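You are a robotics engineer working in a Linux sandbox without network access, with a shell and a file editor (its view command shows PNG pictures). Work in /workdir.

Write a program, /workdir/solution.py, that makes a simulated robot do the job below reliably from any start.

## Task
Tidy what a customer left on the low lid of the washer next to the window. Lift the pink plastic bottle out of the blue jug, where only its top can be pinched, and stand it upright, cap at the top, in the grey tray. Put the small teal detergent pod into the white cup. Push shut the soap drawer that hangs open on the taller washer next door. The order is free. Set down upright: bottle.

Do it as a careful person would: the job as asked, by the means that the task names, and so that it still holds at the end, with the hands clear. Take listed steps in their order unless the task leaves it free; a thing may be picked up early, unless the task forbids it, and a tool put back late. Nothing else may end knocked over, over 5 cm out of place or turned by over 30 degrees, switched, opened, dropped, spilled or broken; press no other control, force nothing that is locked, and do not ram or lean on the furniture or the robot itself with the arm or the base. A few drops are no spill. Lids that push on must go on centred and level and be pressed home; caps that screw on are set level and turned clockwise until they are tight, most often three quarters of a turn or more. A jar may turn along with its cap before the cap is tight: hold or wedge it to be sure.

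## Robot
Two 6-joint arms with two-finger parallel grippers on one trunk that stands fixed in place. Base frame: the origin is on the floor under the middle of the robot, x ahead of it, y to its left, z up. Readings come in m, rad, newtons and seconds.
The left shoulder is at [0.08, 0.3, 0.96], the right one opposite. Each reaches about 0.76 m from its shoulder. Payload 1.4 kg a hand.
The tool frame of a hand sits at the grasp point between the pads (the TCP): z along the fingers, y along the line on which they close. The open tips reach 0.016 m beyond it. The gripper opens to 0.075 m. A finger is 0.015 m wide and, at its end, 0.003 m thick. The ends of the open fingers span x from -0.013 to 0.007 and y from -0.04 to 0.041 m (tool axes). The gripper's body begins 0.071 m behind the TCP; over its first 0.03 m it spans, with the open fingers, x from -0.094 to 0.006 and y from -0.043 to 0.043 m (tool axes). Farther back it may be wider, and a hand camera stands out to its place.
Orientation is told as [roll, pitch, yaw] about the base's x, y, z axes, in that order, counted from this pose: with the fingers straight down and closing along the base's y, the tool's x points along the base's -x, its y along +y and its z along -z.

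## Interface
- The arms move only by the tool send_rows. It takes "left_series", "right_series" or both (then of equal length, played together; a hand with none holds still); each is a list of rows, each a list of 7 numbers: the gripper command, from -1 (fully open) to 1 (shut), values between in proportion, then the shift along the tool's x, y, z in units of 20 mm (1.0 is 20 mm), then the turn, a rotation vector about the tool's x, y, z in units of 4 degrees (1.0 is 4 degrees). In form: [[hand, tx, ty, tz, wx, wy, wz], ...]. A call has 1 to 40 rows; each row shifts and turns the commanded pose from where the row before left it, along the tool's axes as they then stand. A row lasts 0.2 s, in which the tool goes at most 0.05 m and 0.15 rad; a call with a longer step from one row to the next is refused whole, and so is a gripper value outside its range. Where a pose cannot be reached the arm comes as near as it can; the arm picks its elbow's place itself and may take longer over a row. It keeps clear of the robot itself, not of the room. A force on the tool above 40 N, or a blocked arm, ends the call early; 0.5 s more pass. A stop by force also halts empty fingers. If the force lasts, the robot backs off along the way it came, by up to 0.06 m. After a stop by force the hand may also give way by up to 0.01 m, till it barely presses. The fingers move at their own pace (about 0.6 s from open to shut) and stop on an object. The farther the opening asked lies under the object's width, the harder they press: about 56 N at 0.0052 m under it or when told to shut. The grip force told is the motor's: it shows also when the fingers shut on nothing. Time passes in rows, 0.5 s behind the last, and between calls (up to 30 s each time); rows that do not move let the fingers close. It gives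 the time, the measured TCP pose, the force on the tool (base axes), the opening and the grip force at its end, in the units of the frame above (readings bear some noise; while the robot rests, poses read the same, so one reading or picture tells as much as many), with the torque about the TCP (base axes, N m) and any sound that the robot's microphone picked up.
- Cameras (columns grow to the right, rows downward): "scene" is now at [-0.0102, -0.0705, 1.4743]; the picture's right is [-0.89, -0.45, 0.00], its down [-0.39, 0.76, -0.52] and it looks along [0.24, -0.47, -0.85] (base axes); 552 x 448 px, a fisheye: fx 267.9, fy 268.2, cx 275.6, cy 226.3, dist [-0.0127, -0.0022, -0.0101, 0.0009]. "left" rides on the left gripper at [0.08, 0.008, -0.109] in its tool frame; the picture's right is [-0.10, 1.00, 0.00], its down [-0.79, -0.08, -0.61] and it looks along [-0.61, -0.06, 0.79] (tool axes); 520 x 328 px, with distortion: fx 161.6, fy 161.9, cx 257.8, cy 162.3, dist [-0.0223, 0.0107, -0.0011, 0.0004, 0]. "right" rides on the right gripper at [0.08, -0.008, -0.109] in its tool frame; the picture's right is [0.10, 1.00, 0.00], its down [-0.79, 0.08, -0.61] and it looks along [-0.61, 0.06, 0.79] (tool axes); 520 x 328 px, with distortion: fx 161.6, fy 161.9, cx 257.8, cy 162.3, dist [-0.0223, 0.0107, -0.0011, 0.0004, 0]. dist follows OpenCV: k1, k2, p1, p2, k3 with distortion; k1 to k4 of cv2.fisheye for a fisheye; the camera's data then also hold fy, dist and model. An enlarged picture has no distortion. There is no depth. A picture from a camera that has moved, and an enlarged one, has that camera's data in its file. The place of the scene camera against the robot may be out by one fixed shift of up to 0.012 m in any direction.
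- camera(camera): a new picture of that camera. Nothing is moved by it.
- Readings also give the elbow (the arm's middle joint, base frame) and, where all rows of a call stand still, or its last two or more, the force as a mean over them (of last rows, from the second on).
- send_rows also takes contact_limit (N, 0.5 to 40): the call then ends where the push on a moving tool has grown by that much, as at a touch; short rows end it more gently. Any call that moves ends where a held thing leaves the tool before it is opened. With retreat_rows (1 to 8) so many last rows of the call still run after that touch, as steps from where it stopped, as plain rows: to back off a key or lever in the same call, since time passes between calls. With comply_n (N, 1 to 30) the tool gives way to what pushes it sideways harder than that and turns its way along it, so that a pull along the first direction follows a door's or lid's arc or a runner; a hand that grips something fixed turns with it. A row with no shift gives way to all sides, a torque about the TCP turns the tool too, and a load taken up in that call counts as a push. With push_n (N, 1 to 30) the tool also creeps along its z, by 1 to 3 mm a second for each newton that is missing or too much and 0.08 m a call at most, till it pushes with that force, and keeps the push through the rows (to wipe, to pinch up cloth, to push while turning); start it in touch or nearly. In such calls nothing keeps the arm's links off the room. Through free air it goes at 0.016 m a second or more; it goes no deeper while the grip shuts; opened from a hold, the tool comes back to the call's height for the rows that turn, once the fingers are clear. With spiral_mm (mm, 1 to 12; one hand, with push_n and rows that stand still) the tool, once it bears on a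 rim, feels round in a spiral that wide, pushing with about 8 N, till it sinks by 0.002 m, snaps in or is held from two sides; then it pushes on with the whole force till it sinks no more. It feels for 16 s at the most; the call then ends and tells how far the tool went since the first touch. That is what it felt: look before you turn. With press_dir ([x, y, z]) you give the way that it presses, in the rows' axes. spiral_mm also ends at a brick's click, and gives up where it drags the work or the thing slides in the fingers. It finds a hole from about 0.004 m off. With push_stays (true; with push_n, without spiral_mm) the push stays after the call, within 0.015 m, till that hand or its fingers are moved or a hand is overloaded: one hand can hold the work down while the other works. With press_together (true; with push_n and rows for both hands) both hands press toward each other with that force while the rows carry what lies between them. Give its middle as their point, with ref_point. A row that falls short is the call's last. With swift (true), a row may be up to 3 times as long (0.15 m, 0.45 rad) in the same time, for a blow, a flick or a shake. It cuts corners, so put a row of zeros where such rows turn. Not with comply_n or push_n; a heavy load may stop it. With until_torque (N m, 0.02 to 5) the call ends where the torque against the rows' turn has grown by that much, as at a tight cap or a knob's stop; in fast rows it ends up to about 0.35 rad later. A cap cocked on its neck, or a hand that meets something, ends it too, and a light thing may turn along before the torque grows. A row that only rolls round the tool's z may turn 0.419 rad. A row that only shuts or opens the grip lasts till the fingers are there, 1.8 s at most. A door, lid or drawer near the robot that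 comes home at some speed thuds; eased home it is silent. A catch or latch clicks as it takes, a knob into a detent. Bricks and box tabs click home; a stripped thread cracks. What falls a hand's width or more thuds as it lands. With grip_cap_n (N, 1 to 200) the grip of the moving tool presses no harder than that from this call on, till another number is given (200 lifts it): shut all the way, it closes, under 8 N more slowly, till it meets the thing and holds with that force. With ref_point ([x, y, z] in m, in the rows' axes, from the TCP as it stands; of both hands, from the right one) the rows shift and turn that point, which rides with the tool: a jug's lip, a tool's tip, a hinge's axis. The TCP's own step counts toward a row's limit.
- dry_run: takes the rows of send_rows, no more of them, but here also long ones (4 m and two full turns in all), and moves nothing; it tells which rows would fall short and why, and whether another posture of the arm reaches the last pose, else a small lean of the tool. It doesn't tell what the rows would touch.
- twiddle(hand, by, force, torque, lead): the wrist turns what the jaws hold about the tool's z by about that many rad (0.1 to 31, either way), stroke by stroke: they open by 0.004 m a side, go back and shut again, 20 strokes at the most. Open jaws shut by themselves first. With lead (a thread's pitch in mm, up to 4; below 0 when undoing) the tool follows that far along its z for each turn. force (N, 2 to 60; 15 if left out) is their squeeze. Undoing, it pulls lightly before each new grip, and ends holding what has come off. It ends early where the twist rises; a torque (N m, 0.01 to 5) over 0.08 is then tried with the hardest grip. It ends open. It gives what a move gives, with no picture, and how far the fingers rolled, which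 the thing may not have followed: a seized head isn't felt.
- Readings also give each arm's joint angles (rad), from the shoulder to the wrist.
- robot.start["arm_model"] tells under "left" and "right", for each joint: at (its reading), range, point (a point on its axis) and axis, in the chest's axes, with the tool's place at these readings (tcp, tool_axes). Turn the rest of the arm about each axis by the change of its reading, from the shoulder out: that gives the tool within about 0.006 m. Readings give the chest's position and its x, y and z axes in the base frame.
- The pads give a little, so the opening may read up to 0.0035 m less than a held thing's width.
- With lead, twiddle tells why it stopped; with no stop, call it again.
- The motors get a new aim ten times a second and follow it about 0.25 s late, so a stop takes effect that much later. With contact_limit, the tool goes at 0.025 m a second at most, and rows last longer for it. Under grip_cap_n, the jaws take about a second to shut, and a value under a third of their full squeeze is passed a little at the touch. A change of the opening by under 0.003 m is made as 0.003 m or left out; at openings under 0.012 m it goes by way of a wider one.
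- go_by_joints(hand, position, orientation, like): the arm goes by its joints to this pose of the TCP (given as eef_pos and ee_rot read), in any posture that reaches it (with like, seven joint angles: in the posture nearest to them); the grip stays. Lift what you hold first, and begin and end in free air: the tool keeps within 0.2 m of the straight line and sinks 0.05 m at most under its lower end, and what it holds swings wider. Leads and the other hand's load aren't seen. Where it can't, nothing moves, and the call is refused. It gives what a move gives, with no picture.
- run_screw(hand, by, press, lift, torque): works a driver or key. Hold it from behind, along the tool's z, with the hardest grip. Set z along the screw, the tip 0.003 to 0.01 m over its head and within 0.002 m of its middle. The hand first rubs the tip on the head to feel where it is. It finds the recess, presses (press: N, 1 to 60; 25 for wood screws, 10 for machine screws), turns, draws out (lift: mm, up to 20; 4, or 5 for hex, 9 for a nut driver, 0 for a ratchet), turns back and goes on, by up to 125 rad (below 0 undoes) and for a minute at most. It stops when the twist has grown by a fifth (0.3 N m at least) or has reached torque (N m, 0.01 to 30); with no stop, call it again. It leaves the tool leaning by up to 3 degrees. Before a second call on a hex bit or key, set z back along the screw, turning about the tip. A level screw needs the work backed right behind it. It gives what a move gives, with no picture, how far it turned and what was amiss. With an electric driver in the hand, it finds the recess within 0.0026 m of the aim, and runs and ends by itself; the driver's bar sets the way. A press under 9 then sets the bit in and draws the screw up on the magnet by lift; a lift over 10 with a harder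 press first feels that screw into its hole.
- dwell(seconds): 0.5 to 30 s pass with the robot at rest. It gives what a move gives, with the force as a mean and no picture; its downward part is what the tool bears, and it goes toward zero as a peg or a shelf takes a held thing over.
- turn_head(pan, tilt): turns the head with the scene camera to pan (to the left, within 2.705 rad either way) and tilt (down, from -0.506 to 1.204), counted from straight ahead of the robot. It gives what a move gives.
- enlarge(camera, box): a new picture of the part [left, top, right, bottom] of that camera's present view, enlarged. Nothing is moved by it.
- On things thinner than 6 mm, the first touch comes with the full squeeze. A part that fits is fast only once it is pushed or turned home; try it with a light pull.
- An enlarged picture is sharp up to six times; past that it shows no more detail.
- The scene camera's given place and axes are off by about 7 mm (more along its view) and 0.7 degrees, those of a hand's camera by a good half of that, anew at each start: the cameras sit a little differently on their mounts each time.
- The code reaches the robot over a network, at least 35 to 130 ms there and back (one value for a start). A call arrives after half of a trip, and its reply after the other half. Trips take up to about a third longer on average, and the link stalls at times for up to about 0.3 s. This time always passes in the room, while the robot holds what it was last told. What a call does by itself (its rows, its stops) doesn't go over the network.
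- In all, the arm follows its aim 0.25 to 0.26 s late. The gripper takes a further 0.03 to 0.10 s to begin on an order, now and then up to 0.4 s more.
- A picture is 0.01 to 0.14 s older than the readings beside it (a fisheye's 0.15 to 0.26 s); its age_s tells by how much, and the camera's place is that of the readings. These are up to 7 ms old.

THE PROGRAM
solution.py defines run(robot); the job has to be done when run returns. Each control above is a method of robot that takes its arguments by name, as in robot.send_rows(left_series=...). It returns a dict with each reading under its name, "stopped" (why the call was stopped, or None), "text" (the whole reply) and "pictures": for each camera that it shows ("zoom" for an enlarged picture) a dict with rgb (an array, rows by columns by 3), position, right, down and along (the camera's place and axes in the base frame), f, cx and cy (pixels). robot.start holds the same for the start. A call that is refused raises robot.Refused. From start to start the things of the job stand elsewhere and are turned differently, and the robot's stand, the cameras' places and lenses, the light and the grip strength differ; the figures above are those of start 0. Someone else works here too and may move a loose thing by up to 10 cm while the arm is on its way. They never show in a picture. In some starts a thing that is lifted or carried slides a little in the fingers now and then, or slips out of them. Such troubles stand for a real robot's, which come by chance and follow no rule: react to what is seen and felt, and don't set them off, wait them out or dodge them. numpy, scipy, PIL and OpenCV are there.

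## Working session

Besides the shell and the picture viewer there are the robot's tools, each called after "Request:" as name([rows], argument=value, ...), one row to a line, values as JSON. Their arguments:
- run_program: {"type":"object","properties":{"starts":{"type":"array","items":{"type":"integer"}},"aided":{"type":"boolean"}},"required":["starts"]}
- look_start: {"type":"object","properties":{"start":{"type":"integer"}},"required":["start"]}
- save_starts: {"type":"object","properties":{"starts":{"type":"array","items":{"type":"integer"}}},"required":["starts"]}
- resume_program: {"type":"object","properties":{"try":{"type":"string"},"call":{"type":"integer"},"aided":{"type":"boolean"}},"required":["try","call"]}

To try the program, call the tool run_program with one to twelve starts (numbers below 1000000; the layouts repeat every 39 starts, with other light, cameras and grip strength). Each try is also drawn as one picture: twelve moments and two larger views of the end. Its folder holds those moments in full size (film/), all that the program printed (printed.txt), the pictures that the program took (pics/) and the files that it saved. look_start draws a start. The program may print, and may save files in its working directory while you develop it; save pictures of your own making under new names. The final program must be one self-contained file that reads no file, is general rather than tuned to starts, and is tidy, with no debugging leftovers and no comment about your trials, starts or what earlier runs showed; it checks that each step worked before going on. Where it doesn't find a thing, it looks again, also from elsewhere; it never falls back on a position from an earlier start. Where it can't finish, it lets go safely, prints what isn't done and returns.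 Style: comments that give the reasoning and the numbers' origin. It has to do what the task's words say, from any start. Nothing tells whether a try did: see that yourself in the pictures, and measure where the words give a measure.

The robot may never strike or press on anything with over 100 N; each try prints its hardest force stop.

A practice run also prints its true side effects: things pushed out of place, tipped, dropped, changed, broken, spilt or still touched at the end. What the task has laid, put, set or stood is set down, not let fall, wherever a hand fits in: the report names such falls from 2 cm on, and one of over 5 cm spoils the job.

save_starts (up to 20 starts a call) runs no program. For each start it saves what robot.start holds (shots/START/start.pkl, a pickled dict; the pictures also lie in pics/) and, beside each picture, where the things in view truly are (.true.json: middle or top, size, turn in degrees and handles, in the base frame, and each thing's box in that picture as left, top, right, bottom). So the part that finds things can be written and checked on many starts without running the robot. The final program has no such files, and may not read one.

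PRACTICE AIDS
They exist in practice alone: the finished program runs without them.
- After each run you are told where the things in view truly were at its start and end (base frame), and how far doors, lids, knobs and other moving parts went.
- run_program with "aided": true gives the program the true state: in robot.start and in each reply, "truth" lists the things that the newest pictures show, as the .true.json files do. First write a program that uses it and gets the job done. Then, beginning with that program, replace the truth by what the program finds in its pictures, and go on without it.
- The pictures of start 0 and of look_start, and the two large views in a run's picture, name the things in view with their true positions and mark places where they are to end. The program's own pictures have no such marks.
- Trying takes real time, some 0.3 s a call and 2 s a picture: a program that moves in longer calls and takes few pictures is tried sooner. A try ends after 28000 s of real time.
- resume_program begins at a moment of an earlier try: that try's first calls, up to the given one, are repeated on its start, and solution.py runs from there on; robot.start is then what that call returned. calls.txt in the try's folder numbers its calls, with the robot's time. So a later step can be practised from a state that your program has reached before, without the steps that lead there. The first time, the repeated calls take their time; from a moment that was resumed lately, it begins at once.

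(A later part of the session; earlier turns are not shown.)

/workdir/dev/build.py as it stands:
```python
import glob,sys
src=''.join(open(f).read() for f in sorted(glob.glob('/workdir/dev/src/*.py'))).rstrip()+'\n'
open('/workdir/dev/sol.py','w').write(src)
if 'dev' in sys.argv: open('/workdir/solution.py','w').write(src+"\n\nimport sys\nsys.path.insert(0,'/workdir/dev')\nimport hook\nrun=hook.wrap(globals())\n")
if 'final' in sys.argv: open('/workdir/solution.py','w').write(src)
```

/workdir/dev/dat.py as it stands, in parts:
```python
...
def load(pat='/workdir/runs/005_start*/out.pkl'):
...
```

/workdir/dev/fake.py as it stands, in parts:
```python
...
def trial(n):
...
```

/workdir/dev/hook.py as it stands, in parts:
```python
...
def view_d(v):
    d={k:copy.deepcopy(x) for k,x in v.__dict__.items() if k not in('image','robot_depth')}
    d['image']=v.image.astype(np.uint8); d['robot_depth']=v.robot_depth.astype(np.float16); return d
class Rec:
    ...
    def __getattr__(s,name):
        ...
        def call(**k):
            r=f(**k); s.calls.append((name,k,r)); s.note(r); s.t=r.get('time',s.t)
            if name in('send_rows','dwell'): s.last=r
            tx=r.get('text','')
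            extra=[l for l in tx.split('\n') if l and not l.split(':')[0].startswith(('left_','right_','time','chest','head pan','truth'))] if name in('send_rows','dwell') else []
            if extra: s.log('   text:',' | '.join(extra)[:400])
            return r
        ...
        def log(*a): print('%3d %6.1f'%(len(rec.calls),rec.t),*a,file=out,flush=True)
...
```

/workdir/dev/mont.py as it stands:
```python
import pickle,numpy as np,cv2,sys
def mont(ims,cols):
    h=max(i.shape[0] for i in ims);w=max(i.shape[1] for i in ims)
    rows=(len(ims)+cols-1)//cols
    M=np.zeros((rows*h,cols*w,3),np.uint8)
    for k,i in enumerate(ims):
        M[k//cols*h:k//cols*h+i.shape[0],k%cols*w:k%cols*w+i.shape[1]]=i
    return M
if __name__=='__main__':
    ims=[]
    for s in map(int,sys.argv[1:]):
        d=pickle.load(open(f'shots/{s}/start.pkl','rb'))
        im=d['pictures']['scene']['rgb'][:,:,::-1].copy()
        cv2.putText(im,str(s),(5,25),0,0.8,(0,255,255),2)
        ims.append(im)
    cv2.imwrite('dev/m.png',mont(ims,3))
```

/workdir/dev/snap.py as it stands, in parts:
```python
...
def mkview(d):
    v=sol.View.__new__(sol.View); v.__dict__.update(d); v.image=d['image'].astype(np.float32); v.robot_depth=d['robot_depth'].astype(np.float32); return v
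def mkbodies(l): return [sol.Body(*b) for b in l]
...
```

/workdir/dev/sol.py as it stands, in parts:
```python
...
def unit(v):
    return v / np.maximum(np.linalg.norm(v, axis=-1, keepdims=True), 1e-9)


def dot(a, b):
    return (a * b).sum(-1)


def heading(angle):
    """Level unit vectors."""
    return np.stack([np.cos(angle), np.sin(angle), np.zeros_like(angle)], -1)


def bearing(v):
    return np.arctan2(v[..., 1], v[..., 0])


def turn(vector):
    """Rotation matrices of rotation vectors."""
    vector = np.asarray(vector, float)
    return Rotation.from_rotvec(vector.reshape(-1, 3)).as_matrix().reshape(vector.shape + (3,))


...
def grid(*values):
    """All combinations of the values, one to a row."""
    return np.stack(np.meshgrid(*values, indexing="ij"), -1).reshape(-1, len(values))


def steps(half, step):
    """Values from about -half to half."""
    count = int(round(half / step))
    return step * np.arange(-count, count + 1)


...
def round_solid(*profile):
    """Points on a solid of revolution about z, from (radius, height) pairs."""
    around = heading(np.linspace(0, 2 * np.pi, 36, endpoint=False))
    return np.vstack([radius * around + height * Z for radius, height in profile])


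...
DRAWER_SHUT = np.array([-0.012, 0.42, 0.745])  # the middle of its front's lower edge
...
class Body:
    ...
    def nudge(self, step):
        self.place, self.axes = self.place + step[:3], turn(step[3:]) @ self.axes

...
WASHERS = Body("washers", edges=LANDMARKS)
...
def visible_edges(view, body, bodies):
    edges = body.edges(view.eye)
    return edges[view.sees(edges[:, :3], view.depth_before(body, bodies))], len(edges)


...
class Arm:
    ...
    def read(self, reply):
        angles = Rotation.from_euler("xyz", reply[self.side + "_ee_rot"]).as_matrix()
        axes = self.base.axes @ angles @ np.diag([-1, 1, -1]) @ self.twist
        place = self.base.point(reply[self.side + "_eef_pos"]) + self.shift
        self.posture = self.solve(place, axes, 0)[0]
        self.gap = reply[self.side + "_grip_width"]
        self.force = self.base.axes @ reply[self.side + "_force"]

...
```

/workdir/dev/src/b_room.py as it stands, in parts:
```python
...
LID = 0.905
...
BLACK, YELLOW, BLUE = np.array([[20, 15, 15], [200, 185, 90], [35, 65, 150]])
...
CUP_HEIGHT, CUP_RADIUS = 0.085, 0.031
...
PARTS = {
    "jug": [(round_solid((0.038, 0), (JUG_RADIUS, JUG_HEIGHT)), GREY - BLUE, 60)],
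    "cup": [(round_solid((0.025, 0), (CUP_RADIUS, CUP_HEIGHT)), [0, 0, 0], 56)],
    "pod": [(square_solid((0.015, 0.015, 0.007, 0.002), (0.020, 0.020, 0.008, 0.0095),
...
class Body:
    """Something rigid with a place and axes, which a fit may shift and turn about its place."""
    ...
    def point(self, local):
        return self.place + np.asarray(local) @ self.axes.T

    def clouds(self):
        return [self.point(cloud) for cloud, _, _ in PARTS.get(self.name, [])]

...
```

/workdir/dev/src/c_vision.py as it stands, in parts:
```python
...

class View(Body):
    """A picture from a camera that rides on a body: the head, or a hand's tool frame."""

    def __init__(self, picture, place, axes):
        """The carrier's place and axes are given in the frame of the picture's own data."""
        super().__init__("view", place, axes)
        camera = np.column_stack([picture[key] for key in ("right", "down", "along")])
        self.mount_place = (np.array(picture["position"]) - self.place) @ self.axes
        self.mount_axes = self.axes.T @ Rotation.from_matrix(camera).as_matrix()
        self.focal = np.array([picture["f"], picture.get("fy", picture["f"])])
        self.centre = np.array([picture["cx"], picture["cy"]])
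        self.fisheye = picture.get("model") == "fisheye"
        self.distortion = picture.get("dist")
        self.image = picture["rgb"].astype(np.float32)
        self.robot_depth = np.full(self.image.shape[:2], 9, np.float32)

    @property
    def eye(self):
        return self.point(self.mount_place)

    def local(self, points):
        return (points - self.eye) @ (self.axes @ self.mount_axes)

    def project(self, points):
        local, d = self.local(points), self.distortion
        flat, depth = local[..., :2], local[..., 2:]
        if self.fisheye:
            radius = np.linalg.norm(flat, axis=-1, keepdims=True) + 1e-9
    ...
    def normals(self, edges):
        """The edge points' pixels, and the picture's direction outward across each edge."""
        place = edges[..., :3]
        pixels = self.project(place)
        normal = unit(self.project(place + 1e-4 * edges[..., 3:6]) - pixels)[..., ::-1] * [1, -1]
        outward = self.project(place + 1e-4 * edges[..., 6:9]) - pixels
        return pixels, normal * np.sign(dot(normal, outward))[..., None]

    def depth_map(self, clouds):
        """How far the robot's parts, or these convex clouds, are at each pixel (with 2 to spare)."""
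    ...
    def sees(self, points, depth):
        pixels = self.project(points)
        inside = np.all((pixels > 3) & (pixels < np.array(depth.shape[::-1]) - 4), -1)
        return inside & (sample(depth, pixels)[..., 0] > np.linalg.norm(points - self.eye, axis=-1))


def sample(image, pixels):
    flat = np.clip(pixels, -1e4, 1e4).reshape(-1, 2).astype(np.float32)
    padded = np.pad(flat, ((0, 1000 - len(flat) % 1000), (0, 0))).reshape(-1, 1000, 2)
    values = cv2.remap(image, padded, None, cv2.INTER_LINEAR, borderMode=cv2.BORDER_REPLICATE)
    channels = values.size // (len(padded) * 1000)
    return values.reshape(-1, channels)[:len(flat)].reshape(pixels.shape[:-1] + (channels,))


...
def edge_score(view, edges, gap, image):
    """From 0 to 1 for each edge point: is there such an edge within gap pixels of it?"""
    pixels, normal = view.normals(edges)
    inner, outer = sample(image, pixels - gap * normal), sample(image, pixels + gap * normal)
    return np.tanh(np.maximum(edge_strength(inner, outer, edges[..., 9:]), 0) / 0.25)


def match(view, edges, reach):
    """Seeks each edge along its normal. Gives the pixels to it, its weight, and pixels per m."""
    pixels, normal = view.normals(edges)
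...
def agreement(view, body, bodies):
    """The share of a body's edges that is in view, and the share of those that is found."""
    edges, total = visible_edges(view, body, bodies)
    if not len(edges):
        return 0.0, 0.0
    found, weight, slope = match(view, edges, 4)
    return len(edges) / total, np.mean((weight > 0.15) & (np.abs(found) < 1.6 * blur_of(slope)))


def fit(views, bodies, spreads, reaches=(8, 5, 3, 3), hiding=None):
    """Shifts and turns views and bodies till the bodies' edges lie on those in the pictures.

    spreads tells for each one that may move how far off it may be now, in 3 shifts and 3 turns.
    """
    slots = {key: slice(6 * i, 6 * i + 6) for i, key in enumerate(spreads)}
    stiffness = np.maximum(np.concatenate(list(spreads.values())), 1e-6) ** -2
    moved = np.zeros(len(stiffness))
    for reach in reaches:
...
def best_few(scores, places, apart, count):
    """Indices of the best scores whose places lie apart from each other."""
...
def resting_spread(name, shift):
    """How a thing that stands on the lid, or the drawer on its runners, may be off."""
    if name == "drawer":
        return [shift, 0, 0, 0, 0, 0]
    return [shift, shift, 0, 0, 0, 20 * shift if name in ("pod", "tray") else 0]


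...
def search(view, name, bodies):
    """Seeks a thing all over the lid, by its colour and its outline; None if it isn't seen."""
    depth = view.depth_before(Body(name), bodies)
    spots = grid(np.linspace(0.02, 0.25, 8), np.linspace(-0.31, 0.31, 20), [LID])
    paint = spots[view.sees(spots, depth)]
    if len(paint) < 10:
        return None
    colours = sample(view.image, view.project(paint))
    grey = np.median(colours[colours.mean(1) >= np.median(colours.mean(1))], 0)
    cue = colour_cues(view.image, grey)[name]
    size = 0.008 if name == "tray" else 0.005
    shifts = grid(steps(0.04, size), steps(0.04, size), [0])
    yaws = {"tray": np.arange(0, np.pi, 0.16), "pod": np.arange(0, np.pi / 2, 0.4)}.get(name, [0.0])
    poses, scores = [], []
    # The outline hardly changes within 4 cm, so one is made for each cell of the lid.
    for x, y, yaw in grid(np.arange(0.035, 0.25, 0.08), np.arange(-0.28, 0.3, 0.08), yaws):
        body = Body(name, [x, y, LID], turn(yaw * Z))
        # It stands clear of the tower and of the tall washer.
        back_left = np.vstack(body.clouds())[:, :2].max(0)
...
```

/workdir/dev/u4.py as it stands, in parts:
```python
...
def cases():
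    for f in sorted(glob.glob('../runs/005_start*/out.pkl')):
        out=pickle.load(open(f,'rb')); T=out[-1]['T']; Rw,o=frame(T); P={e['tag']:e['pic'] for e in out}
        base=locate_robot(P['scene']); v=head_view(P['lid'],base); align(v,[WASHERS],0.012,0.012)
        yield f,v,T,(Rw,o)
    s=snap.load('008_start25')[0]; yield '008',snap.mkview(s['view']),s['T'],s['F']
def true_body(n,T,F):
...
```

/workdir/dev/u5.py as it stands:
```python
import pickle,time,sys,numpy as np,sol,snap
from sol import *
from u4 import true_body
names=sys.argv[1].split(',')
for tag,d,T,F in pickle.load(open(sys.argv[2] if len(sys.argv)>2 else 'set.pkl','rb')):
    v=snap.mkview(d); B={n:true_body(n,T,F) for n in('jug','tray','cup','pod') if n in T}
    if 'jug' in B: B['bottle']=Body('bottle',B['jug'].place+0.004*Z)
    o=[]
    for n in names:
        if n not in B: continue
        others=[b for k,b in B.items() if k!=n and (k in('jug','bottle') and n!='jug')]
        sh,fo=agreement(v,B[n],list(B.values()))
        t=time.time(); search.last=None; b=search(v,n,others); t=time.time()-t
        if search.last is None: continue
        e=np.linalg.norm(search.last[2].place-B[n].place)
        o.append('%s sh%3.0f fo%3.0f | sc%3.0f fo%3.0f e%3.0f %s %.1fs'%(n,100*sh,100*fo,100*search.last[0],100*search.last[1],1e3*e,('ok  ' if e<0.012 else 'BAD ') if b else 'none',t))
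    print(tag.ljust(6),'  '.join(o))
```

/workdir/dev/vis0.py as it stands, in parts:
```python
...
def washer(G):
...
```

View /workdir/dev/m.png

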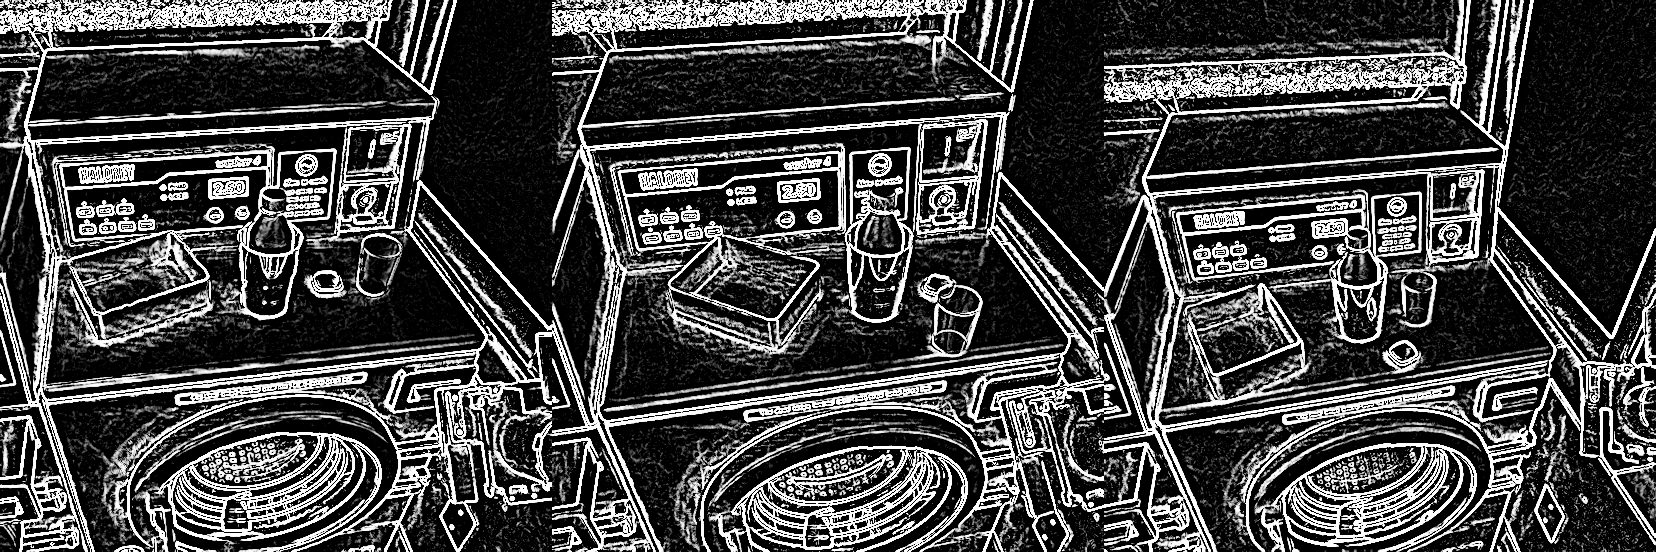

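```bash
cd /workdir/dev; python - <<'EOF'
p='src/c_vision.py'; s=open(p).read()
s=s.replace('''    @property
    def eye(self):
        return self.point(self.mount_place)
''','''        self.edge_maps = sharp_edges(self.image)

    @property
    def eye(self):
        return self.point(self.mount_place)
''').replace('''np.float32)

        self.edge_maps''','''np.float32)
        self.edge_maps''')
s=s.replace('''class View(Body):''','''def sharp_edges(image):
    """Eight maps from 0 to 1, of the sharp edges that face in each of eight directions."""
    logs = np.log(image + 25)  # in logarithms the light's strength drops out
    logs = 2 * logs - logs.mean(-1, keepdims=True)  # hue counts double: shading has none
    down, right = np.gradient(cv2.GaussianBlur(logs, None, 0.9), axis=(0, 1))
    across = np.dstack([np.linalg.norm(x * right + y * down, axis=-1)
                        for x, y, _ in heading(np.arange(8) * np.pi / 8).tolist()])
    # Grain slopes along the edge as much as across it, and a shadow's slope is a broad one.
    sharp = across - 1.5 * np.roll(across, 4, -1) - 0.7 * cv2.GaussianBlur(across, None, 3)
    return np.tanh(np.maximum(sharp, 0) / 0.015)


def edge_lookup(maps, pixels, normal):
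    column, row = np.moveaxis(np.clip(np.round(pixels), 0, np.array(maps.shape[1::-1]) - 1), -1, 0)
    return maps[row.astype(int), column.astype(int), np.round(bearing(normal) * 8 / np.pi).astype(int) % 8]


class View(Body):''')
old=s[s.index('    found, weight, slope = match(view, edges, 4)'):s.index('def fit(views')]
s=s.replace(old,'''    pixels, normal = view.normals(edges)
    slack = np.hypot(1, 0.001 * view.focal[0] / np.linalg.norm(edges[:, :3] - view.eye, axis=1))
    near = pixels + steps(1, 0.5)[:, None, None] * slack[:, None] * normal
    return len(edges) / total, edge_lookup(view.edge_maps, near, normal).max(0).mean()


''')
old=s[s.index('    size = 0.008 if name == "tray"'):]
s=s.replace(old,'''    size = 0.005
    shifts = grid(steps(0.04, size), steps(0.04, size), [0])
    yaws = {"tray": np.arange(0, np.pi, 0.08), "pod": np.arange(0, np.pi / 2, 0.4)}.get(name, [0.0])
    slack = int(round(0.7 * size * view.focal[0] / np.linalg.norm(paint.mean(0) - view.eye)))
    maps = cv2.dilate(view.edge_maps, np.ones((2 * slack + 1,) * 2))
    poses, scores = [], []
    # The outline hardly changes within 4 cm, so one is made for each cell of the lid.
    for x, y, yaw in grid(np.arange(0.035, 0.25, 0.08), np.arange(-0.28, 0.3, 0.08), yaws):
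        body = Body(name, [x, y, LID], turn(yaw * Z))
        # It stands clear of the tower and of the tall washer.
        back_left = np.vstack(body.clouds())[:, :2].max(0)
        free = shifts[np.all(back_left + shifts[:, :2] < [0.29, 0.355], 1)]
        if not len(free):
            continue
        edges = body.edges(view.eye)[::2]
        points = edges[:, :3] + free[:, None]
        pixels, seen = view.project(points), view.sees(points, depth)
        inside = 0.6 * pixels + 0.4 * pixels.mean(1, keepdims=True)
        merits = np.stack([edge_lookup(maps, pixels, view.normals(edges)[1]), sample(cue, inside)[..., 0]])
        scores.append(((merits * seen).sum(2) / np.maximum(seen.sum(1), 0.7 * len(edges))).T)
        poses.append(free + [x, y, yaw])
    poses, scores = np.vstack(poses), np.concatenate(scores)
    trials = []
    for index in best_few(scores[:, 0] * np.sqrt(scores[:, 1] + 0.1), poses * [1, 1, 0.1], 0.02, 6):
        body = Body(name, [*poses[index, :2], LID], turn(poses[index, 2] * Z))
        fit([view], [body], {body: resting_spread(name, 0.005)}, (4, 3, 2), bodies)
        shown, found = agreement(view, body, bodies)
        trials.append((scores[index, 1], found * min(shown / 0.7, 1), body))
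    colour, share, body = max(trials, key=lambda trial: trial[1] * np.sqrt(trial[0] + 0.1))
    search.last = colour, share, body
    return body if colour > 0.2 and share > 0.4 else None
''')
open(p,'w').write(s)
p='src/b_room.py'; s=open(p).read()
s=s.replace('''GREY - BLUE, 60)],''','''GREY - BLUE, 60)],''').replace('''(CUP_RADIUS, CUP_HEIGHT)), [0, 0, 0], 56)],''','''(CUP_RADIUS, CUP_HEIGHT)), [0, 0, 0], 56),
            (round_solid((CUP_RADIUS, CUP_HEIGHT)), [0, 0, 0], 24)],''')
open(p,'w').write(s)
p='snap.py'; s=open(p).read()
s=s.replace("astype(np.float32); return v","astype(np.float32); v.edge_maps=sol.sharp_edges(v.image); return v"); open(p,'w').write(s)
p='hook.py'; s=open(p).read()
s=s.replace("not in('image','robot_depth')","not in('image','robot_depth','edge_maps')").replace("if l and not l.split","if l and 'joints allow' not in l and not l.split"); open(p,'w').write(s)
p='u5.py'; s=open(p).read()
s=s.replace("        o.append(","""        last=search.last; keep=v.robot_depth; v.robot_depth=v.depth_map([B[n].point([0,0,0])+(c-B[n].place)*1.0+0.05*unit(v.eye-B[n].place) for c in B[n].clouds()]); search.last=(0,0,None); fb=search(v,n,others); v.robot_depth=keep; fl=search.last; search.last=last
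        o.append(""").replace("%.1fs'%","%.1fs false %3.0f %3.0f %s'%").replace("else 'none',t))","else 'none',t,100*fl[0],100*fl[1],'!' if fb else ' '))")
open(p,'w').write(s)
EOF
python build.py; export OMP_NUM_THREADS=1; (python -W ignore u5.py tray > o1.txt &  python -W ignore u5.py cup,pod,jug > o2.txt; wait); paste o1.txt o2.txt | sed 's/  */ /g;s/ | /|/g' | cut -c1-230
```

```text
s0 tray sh 0 fo 0|sc 40 fo 38 e454 none 3.7s false 40 38 	s0 cup sh100 fo 76|sc 82 fo 77 e 4 ok 0.3s false 23 23 pod sh100 fo 92|sc 99 fo 89 e 0 ok 0.3s false 0 46 jug sh 22 fo100|sc 34 fo 52 e 4 ok 0.1s false 0 48 
s1 tray sh100 fo 69|sc 91 fo 73 e 4 ok 4.9s false 30 62 !	s1 cup sh 0 fo 0|sc 21 fo 27 e184 none 0.2s false 21 27 jug sh 55 fo 85|sc 69 fo 76 e 3 ok 0.2s false 0 59 
s2 tray sh100 fo 85|sc 97 fo 83 e 3 ok 4.6s false 79 54 !	s2 cup sh 0 fo 0|sc 0 fo 38 e583 none 0.3s false 0 38 pod sh100 fo 97|sc 99 fo 97 e 2 ok 0.3s false 0 56 jug sh 63 fo 99|sc 73 fo 81 e 3 ok 0.1s false 0 47 
s3 tray sh100 fo 89|sc 86 fo 86 e 3 ok 5.7s false 54 58 !	s3 cup sh 0 fo 0|sc 57 fo 22 e143 none 0.2s false 57 22 pod sh 0 fo 0|sc 0 fo 65 e297 none 0.3s false 0 65 jug sh 60 fo 97|sc 73 fo 80 e 4 ok 0.1s false 0 64 
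s4 tray sh100 fo 81|sc 98 fo 86 e 2 ok 4.3s false 60 48 !	s4 cup sh 34 fo 46|sc 24 fo 31 e216 none 0.2s false 25 31 pod sh 70 fo 93|sc 97 fo 77 e 1 ok 0.5s false 0 59 jug sh 55 fo 94|sc 64 fo 82 e 2 ok 0.2s false 0 47 
s5 tray sh100 fo 86|sc100 fo 85 e 4 ok 3.9s false 89 46 !	s5 cup sh100 fo 73|sc100 fo 73 e 2 ok 0.3s false 4 34 pod sh100 fo 74|sc100 fo 84 e 3 ok 0.5s false 0 45 jug sh 62 fo 89|sc 66 fo 74 e 1 ok 0.2s false 0 48 
s6 tray sh100 fo 72|sc 99 fo 77 e 4 ok 5.0s false 85 61 !	s6 cup sh 46 fo 54|sc 59 fo 28 e 3 none 0.3s false 19 43 pod sh100 fo 90|sc100 fo 86 e 3 ok 0.5s false 0 57 jug sh 70 fo 92|sc 73 fo 74 e 6 ok 0.2s false 69 22 
s7 tray sh100 fo 75|sc 99 fo 75 e 2 ok 5.5s false 95 35 	s7 cup sh100 fo 60|sc 56 fo 62 e 2 ok 0.3s false 8 30 pod sh100 fo 92|sc100 fo 94 e 1 ok 0.5s false 0 57 jug sh 53 fo 75|sc 74 fo 71 e 2 ok 0.2s false 0 47 
s8 tray sh100 fo 73|sc 91 fo 81 e 7 ok 5.5s false 90 55 !	s8 cup sh 0 fo 0|sc 60 fo 28 e213 none 0.3s false 60 28 pod sh 0 fo 0|sc 0 fo 54 e299 none 0.5s false 0 54 jug sh 55 fo 93|sc 71 fo 80 e 5 ok 0.2s false 35 31 
s9 tray sh100 fo 68|sc100 fo 69 e 4 ok 4.1s false 80 44 !	s9 cup sh100 fo 47|sc 84 fo 47 e 1 ok 0.3s false 12 44 pod sh100 fo 87|sc100 fo 92 e 3 ok 0.3s false 0 50 jug sh 67 fo 98|sc 67 fo 83 e 4 ok 0.1s false 62 23 
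s10 tray sh100 fo 83|sc 89 fo 80 e 5 ok 5.2s false 45 65 !	s10 cup sh 30 fo 71|sc 17 fo 30 e 3 none 0.2s false 0 46 pod sh 52 fo 97|sc 76 fo 71 e 1 ok 0.3s false 0 55 jug sh 60 fo 97|sc 66 fo 82 e 2 ok 0.1s false 0 66 
s11 tray sh100 fo 80|sc 84 fo 86 e 3 ok 5.5s false 69 47 !	s11 cup sh100 fo 42|sc 94 fo 43 e 4 ok 0.2s false 23 32 pod sh100 fo 84|sc100 fo 87 e 2 ok 0.5s false 0 55 jug sh 55 fo 85|sc 69 fo 74 e 2 ok 0.2s false 0 47 
s12 tray sh100 fo 76|sc 99 fo 78 e 3 ok 5.5s false 71 25 	s12 cup sh 0 fo 0|sc 17 fo 33 e199 none 0.3s false 17 33 pod sh100 fo 92|sc 99 fo 81 e 1 ok 0.3s false 0 49 jug sh 58 fo 95|sc 54 fo 79 e 0 ok 0.2s false 0 44 
s13 tray sh100 fo 70|sc 98 fo 73 e 3 ok 6.6s false 66 43 !	s13 cup sh 35 fo 84|sc 57 fo 35 e 0 none 0.3s false 0 36 pod sh100 fo 95|sc100 fo 95 e 1 ok 0.5s false 0 61 jug sh 62 fo 91|sc 67 fo 76 e 3 ok 0.2s false 0 44 
s14 tray sh100 fo 90|sc 97 fo 91 e 3 ok 3.8s false 68 49 !	s14 cup sh 0 fo 0|sc 0 fo 57 e415 none 0.3s false 0 57 jug sh 68 fo 98|sc 77 fo 83 e 5 ok 0.2s false 0 53 
s15 tray sh100 fo 71|sc 93 fo 73 e 4 ok 5.1s false 77 57 !	s15 cup sh 0 fo 0|sc 0 fo 37 e605 none 0.3s false 0 37 pod sh100 fo 74|sc 98 fo 85 e 4 ok 0.3s false 0 55 jug sh 67 fo 97|sc 69 fo 80 e 3 ok 0.2s false 1 48 
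s16 tray sh100 fo 82|sc 82 fo 86 e 4 ok 6.4s false 56 56 !	s16 cup sh 0 fo 0|sc 8 fo 33 e166 none 0.3s false 8 33 pod sh100 fo 80|sc 98 fo 90 e 3 ok 0.5s false 0 54 jug sh 53 fo 80|sc 78 fo 75 e 5 ok 0.2s false 62 19 
s17 tray sh100 fo 81|sc 98 fo 75 e 3 ok 5.9s false 75 54 !	s17 cup sh 0 fo 0|sc 8 fo 31 e449 none 0.3s false 8 31 pod sh 72 fo 72|sc 99 fo 71 e 9 ok 0.5s false 0 53 jug sh 57 fo 91|sc 77 fo 75 e 1 ok 0.2s false 52 22 
s18 tray sh100 fo 74|sc 81 fo 77 e 1 ok 4.3s false 73 38 	s18 cup sh100 fo 72|sc 74 fo 73 e 4 ok 0.3s false 17 37 pod sh100 fo 97|sc 96 fo 91 e 1 ok 0.5s false 0 47 jug sh 53 fo 94|sc 72 fo 77 e 2 ok 0.2s false 0 47 
s19 tray sh100 fo 81|sc100 fo 82 e 3 ok 3.9s false 95 45 !	s19 cup sh100 fo 65|sc 44 fo 64 e 2 ok 0.3s false 0 56 pod sh100 fo 84|sc100 fo 86 e 2 ok 0.4s false 0 55 jug sh 58 fo 99|sc 62 fo 80 e 1 ok 0.2s false 13 42 
s20 tray sh100 fo 77|sc100 fo 79 e 3 ok 3.9s false 75 56 !	s20 cup sh100 fo 78|sc 91 fo 80 e 3 ok 0.3s false 15 33 pod sh100 fo 89|sc 99 fo100 e 1 ok 0.4s false 0 64 jug sh 67 fo 82|sc 66 fo 78 e 2 ok 0.2s false 15 30 
s21 tray sh100 fo 84|sc 84 fo 85 e 4 ok 5.1s false 71 54 !	s21 cup sh 38 fo 60|sc 22 fo 35 e 4 none 0.2s false 0 43 pod sh100 fo 84|sc 94 fo 85 e 4 ok 0.3s false 0 59 jug sh 62 fo 94|sc 79 fo 79 e 5 ok 0.1s false 0 44 
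s22 tray sh100 fo 81|sc 97 fo 82 e 4 ok 5.2s false 85 46 !	s22 cup sh 90 fo 65|sc100 fo 64 e 3 ok 0.3s false 0 43 pod sh 10 fo 50|sc 0 fo 58 e394 none 0.4s false 0 58 jug sh 58 fo 90|sc 76 fo 75 e 3 ok 0.1s false 22 37 
s23 tray sh100 fo 73|sc 92 fo 74 e 5 ok 5.0s false 72 46 !	s23 cup sh 0 fo 0|sc 25 fo 30 e154 none 0.2s false 25 30 pod sh 0 fo 0|sc 0 fo 63 e252 none 0.3s false 0 63 jug sh 43 fo 92|sc 67 fo 82 e 2 ok 0.1s false 0 53 
s24 tray sh100 fo 75|sc 67 fo 76 e 6 ok 3.8s false 62 49 !	s24 cup sh 0 fo 0|sc 0 fo 38 e438 none 0.2s false 0 38 pod sh100 fo 92|sc100 fo 92 e 2 ok 0.3s false 0 57 jug sh 60 fo 92|sc 74 fo 78 e 4 ok 0.2s false 38 29 
s25 tray sh100 fo 68|sc 90 fo 74 e 6 ok 4.4s false 86 56 !	s25 cup sh100 fo 80|sc 98 fo 81 e 5 ok 0.2s false 43 41 ! pod sh100 fo 79|sc100 fo 92 e 6 ok 0.3s false 0 54 jug sh 63 fo 95|sc 71 fo 81 e 6 ok 0.2s false 70 28 
s26 tray sh100 fo 82|sc 99 fo 84 e 2 ok 4.6s false 57 48 !	s26 cup sh 52 fo 65|sc 23 fo 45 e 11 ok 0.2s false 6 32 pod sh100 fo 93|sc100 fo 94 e 3 ok 0.3s false 0 53 jug sh 48 fo 93|sc 74 fo 80 e 0 ok 0.1s false 15 37 
s27 tray sh100 fo 69|sc 74 fo 72 e 5 ok 6.2s false 46 56 !	s27 cup sh 0 fo 0|sc 13 fo 28 e522 none 0.3s false 13 28 pod sh 0 fo 0|sc 0 fo 52 e287 none 0.4s false 0 52 jug sh 32 fo100|sc 51 fo 59 e 1 ok 0.1s false 22 25 
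s28 tray sh100 fo 85|sc 87 fo 82 e 5 ok 4.8s false 73 44 !	s28 cup sh 71 fo 52|sc 86 fo 51 e 4 ok 0.2s false 19 30 pod sh 35 fo 71|sc 51 fo 46 e 5 ok 0.3s false 0 57 jug sh 63 fo 97|sc 64 fo 83 e 4 ok 0.1s false 0 74 
s29 tray sh100 fo 79|sc 73 fo 83 e 6 ok 3.9s false 82 47 !	s29 cup sh 30 fo 73|sc 54 fo 36 e 2 none 0.2s false 43 36 pod sh 0 fo 0|sc 0 fo 58 e569 none 0.4s false 0 58 jug sh 30 fo100|sc 52 fo 61 e 3 ok 0.1s false 0 57 
s30 tray sh100 fo 71|sc 87 fo 70 e 5 ok 4.5s false 53 58 !	s30 cup sh 0 fo 0|sc 7 fo 31 e410 none 0.3s false 7 31 jug sh 33 fo100|sc 62 fo 67 e 1 ok 0.2s false 0 40 
s31 tray sh100 fo 84|sc100 fo 93 e 3 ok 4.4s false 52 50 !	s31 cup sh 62 fo 64|sc 12 fo 52 e 4 none 0.3s false 0 61 jug sh 60 fo100|sc 73 fo 79 e 5 ok 0.2s false 0 45 
s32 tray sh100 fo 82|sc 87 fo 87 e 5 ok 4.2s false 77 57 !	s32 cup sh100 fo 64|sc 26 fo 63 e 2 ok 0.3s false 0 42 pod sh 0 fo 0|sc 0 fo 51 e222 none 0.5s false 0 51 jug sh 60 fo 95|sc 74 fo 83 e 4 ok 0.2s false 43 29 
s33 tray sh100 fo 87|sc 95 fo 86 e 1 ok 4.0s false 67 47 !	s33 cup sh100 fo 88|sc 86 fo 85 e 2 ok 0.2s false 44 44 ! pod sh100 fo 97|sc100 fo 97 e 1 ok 0.3s false 0 51 
s34 tray sh100 fo 73|sc 71 fo 79 e 4 ok 5.5s false 77 49 !	s34 cup sh 0 fo 0|sc 26 fo 43 e381 BAD 0.3s false 26 43 ! pod sh100 fo 80|sc 98 fo 79 e 4 ok 0.5s false 0 57 jug sh 62 fo 86|sc 63 fo 77 e 4 ok 0.2s false 0 46 
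s35 tray sh100 fo 79|sc 95 fo 81 e 2 ok 5.1s false 77 48 !	s35 cup sh100 fo 56|sc 23 fo 65 e 8 ok 0.3s false 0 46 pod sh100 fo 75|sc 98 fo 86 e 1 ok 0.4s false 0 58 jug sh 48 fo100|sc 70 fo 80 e 2 ok 0.2s false 1 46 
s36 tray sh100 fo 73|sc100 fo 71 e 4 ok 4.9s false 74 57 !	s36 cup sh 54 fo 86|sc 92 fo 66 e 10 ok 0.2s false 16 36 pod sh100 fo 97|sc100 fo 92 e 2 ok 0.5s false 0 58 jug sh 57 fo 97|sc 67 fo 78 e 2 ok 0.2s false 43 28 
s37 tray sh100 fo 83|sc 99 fo 81 e 1 ok 5.5s false 71 54 !	s37 cup sh100 fo 77|sc 95 fo 73 e 1 ok 0.3s false 28 34 pod sh100 fo 90|sc 99 fo 95 e 2 ok 0.5s false 0 60 jug sh 68 fo 96|sc 66 fo 81 e 2 ok 0.2s false 1 53 
s38 tray sh100 fo 75|sc 88 fo 78 e 6 ok 5.4s false 59 48 !	s38 cup sh 51 fo 46|sc 69 fo 37 e 3 none 0.2s false 0 35 pod sh 0 fo 0|sc 0 fo 52 e296 none 0.4s false 0 52 jug sh 63 fo 95|sc 78 fo 78 e 12 ok 0.2s false 0 48 
tart11 tray sh100 fo 87|sc 90 fo 87 e 2 ok 4.1s false 75 52 !	tart11 cup sh100 fo 84|sc 91 fo 90 e 2 ok 0.3s false 65 23 pod sh100 fo 85|sc100 fo 92 e 0 ok 0.4s false 15 64 jug sh 83 fo 90|sc 71 fo 74 e 2 ok 0.2s false 23 29 
tart33 tray sh100 fo 90|sc 94 fo 90 e 2 ok 2.5s false 54 46 !	tart33 cup sh100 fo 81|sc 75 fo 81 e 1 ok 0.3s false 0 40 pod sh100 fo 86|sc 97 fo 95 e 1 ok 0.4s false 20 35 jug sh 85 fo 94|sc 73 fo 82 e 1 ok 0.2s false 0 37 
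start4 tray sh100 fo 88|sc 99 fo 87 e 1 ok 2.7s false 84 43 !	start4 cup sh100 fo 90|sc 64 fo 89 e 1 ok 0.3s false 16 22 pod sh 65 fo 96|sc 96 fo 60 e 5 ok 0.4s false 22 42 ! jug sh 83 fo 94|sc 70 fo 81 e 2 ok 0.2s false 27 39 
 tray sh100 fo 84|sc 98 fo 83 e 1 ok 2.5s false 75 54 !	 cup sh100 fo 89|sc 38 fo 89 e 2 ok 0.2s false 37 26 pod sh100 fo 94|sc100 fo 97 e 2 ok 0.3s false 59 45 ! jug sh 83 fo 95|sc 70 fo 82 e 2 ok 0.2s false 17 29 
```

```bash
cd /workdir/dev; cat > u7.py <<'EOF'
import cv2,numpy as np,sol,snap
from sol import *
from mont import mont
S=snap.load('008_start25'); ims=[]
for i,op in((1,.1),(8,0),(4,.1),(6,.1),(7,0),(11,0)):
    v=snap.mkview(S[i]['view']); b=Body('drawer',DRAWER_SHUT-op*X); h=70 if i<9 else 35
    c=v.project(b.point([0,0,0.05])).astype(int); x0,y0=max(c[0]-h,0),max(c[1]-h,0); k=490/(2*h)
    im=cv2.resize(v.image[y0:y0+2*h,x0:x0+2*h,::-1].astype(np.uint8),None,fx=k,fy=k,interpolation=cv2.INTER_CUBIC)
    for p in v.project(b.edges(v.eye)[:,:3]):
        cv2.circle(im,tuple(np.round(k*(p-[x0,y0]+.5)-.5).astype(int).tolist()),1,(0,0,255),-1)
    ims.append(im)
cv2.imwrite('m.png',mont(ims,3))
EOF
python -W ignore u7.py
```

```text
(no output)
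```

View /workdir/dev/m.png

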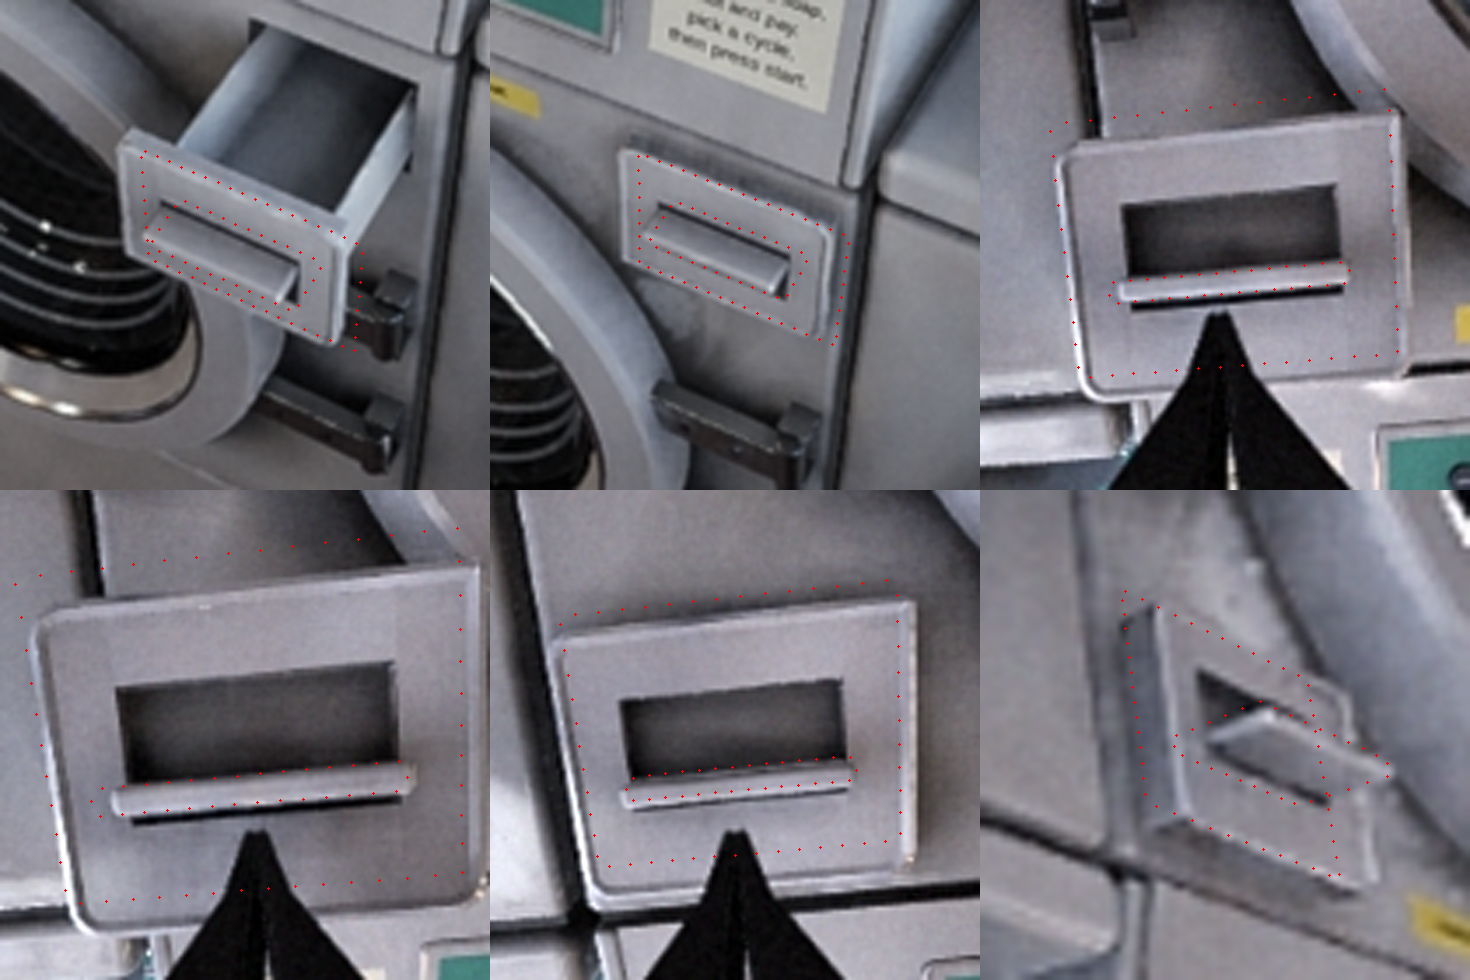

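```bash
cd /workdir/dev; cat > u8.py <<'EOF'
import cv2,numpy as np,sol,snap
from sol import *
from scipy.optimize import least_squares
np.set_printoptions(precision=4,suppress=True,linewidth=200)
S=snap.load('008_start25'); V=[]
for n,(i,op) in enumerate(((1,.1),(8,0),(4,.1),(6,.1),(7,0),(11,0))):
    v=snap.mkview(S[i]['view']); b=Body('drawer',np.array([-0.012, 0.42, 0.745])-op*X); h=70 if i<9 else 35
    c=v.project(b.point([0,0,0.05])).astype(int); o=np.array([max(c[0]-h,0),max(c[1]-h,0)]); k=490/(2*h)
    print(i,agreement(v,WASHERS,[]))
    V.append((v,op,lambda p,o=o,k=k,n=n:(np.array(p)-[490*(n%3),490*(n//3)]+.5)/k-.5+o))
# (view, sy, top, pixel)
P=[(0,1,1,117,143),(0,-1,1,339,235),(0,-1,0,335,350),(0,1,0,124,255),(1,1,1,619,152),(1,-1,1,824,233),(1,-1,0,815,338),(1,1,0,625,257),
(2,-1,0,1058,145),(2,1,0,1402,108),(2,1,1,1410,375),(2,-1,1,1088,405),(3,-1,0,30,610),(3,1,0,482,562),(3,1,1,495,905),(3,-1,1,78,940),(4,-1,0,553,638),(4,1,0,915,598),(4,1,1,918,870),(4,-1,1,592,912),(5,-1,0,1157,607),(5,-1,1,1183,820),(5,1,1,1378,885),(5,1,0,1345,690)]
Rc=[(2,-1,0,1122,206),(2,1,0,1337,185),(2,1,1,1338,289),(2,-1,1,1133,310),(3,-1,0,117,687),(3,1,0,394,662),(3,1,1,401,802),(3,-1,1,133,826),(4,-1,0,621,700),(4,1,0,842,680),(4,1,1,849,792),(4,-1,1,631,811),(0,1,1,161,198),(0,-1,1,300,260),(0,-1,0,298,308),(5,-1,0,1197,668),(5,1,1,1330,808)]
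H=[(0,1,0,144,238),(0,-1,0,283,300),(1,1,0,644,236),(1,-1,0,772,290),(2,-1,0,1119,290),(2,1,0,1348,273),(3,-1,0,114,803),(3,1,0,414,778),(4,-1,0,622,797),(4,1,0,853,774),(5,-1,0,1272,712),(5,1,0,1390,772)]
import copy
def res(q):
    x,y,hw,z0,z1,rw,r0,r1,hx,hh,hz=q[:11]; out=[]; W=[]
    for n,(v,op,f) in enumerate(V):
        w=copy.copy(v); d=q[11+6*n:17+6*n]; w.nudge(d); W.append(w); out.append(d/np.repeat([0.004,0.01],3))
        E,_=visible_edges(v,WASHERS,[]); 
        if n not in cache: cache[n]=(E,match(v,E,3),v.normals(E))
        E,(fo,we,sl),(px,no)=cache[n]; out.append(0.5*we*np.tanh(dot(w.project(E[:,:3])-px,no)-fo))
    for L,g in((P,lambda s,t:[x,y+s*hw,(z0,z1)[t]]),(Rc,lambda s,t:[x,y+s*rw,(r0,r1)[t]]),(H,lambda s,t:[hx,y+s*hh,hz])):
        for n,s,t,a,b in L: out.append(W[n].project(np.array(g(s,t))-V[n][1]*X)-V[n][2]((a,b)))
    return np.concatenate(out)
cache={}
r=least_squares(res,np.r_[-0.02,.42,.06,.75,.84,.04,.78,.81,-.04,.04,.81,np.zeros(36)],x_scale=0.01,diff_step=None)
print('x,y,hw,z0,z1,rw,r0,r1,hx,hh,hz',r.x[:11]); print(r.x[11:].reshape(6,6)); print(np.round(r.fun[-2*(len(P)+len(Rc)+len(H)):],1))
EOF
python -W ignore u8.py
```

```text
1 (0.7117117117117117, np.float32(0.9205042))
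8 (0.7117117117117117, np.float32(0.9249791))
4 (0.7972972972972973, np.float32(0.6656481))
6 (0.7612612612612613, np.float32(0.6835758))
7 (0.6891891891891891, np.float32(0.66429454))
11 (0.8400900900900901, np.float32(0.8524954))
x,y,hw,z0,z1,rw,r0,r1,hx,hh,hz [-0.0219  0.4259  0.0618  0.7562  0.8505  0.039   0.7789  0.8172 -0.0403  0.0386  0.8101]
[[-0.0011 -0.001   0.      0.0004 -0.0006  0.0001]
 [ 0.0004 -0.0006  0.0008  0.      0.0008  0.0005]
 [-0.0029  0.0038  0.003   0.0004  0.0152 -0.0044]
 [-0.0026  0.0018  0.0009  0.0011  0.0087 -0.0064]
 [ 0.0075  0.005  -0.0002  0.004  -0.0088  0.0099]
 [-0.0005  0.0021  0.0012 -0.0008  0.0023 -0.0007]]
[ 0.5  0.4  1.   1.9 -0.  -0.4  1.2 -0.3  0.2 -1.4  2.2 -0.4  0.9  1.  -0.9  0.5 -1.1  0.4 -0.6  0.6 -0.1  0.8 -1.1 -0.8 -1.   0.2  0.3 -0.8 -3.1  1.3 -0.  -0.3 -1.6  0.5 -1.7  0.5 -1.7  0.8  0.1
 -2.8 -0.1 -0.7  0.3 -0.2  0.2  1.6 -0.2  0.4  0.1 -0.3  0.2 -0.3  1.5  1.   0.1  0.1  0.3  0.5  1.2 -0.5  0.6  0.1  0.8 -0.2  0.4  0.6  0.6 -0.4 -0.1 -0.5  2.  -0.1 -0.1  1.2 -0.6  0.9 -0.5 -0.5
  0.5  0.2  0.4 -0.  -0.2 -0.2 -0.9 -0.2 -0.7 -0.2 -0.3 -0.3  0.7  0.1  0.7 -0.8  0.5  0.2  0.6 -0.2  1.3 -0.1  1.1 -0.1 -0.3  0.6  0.1 -0. ]
```

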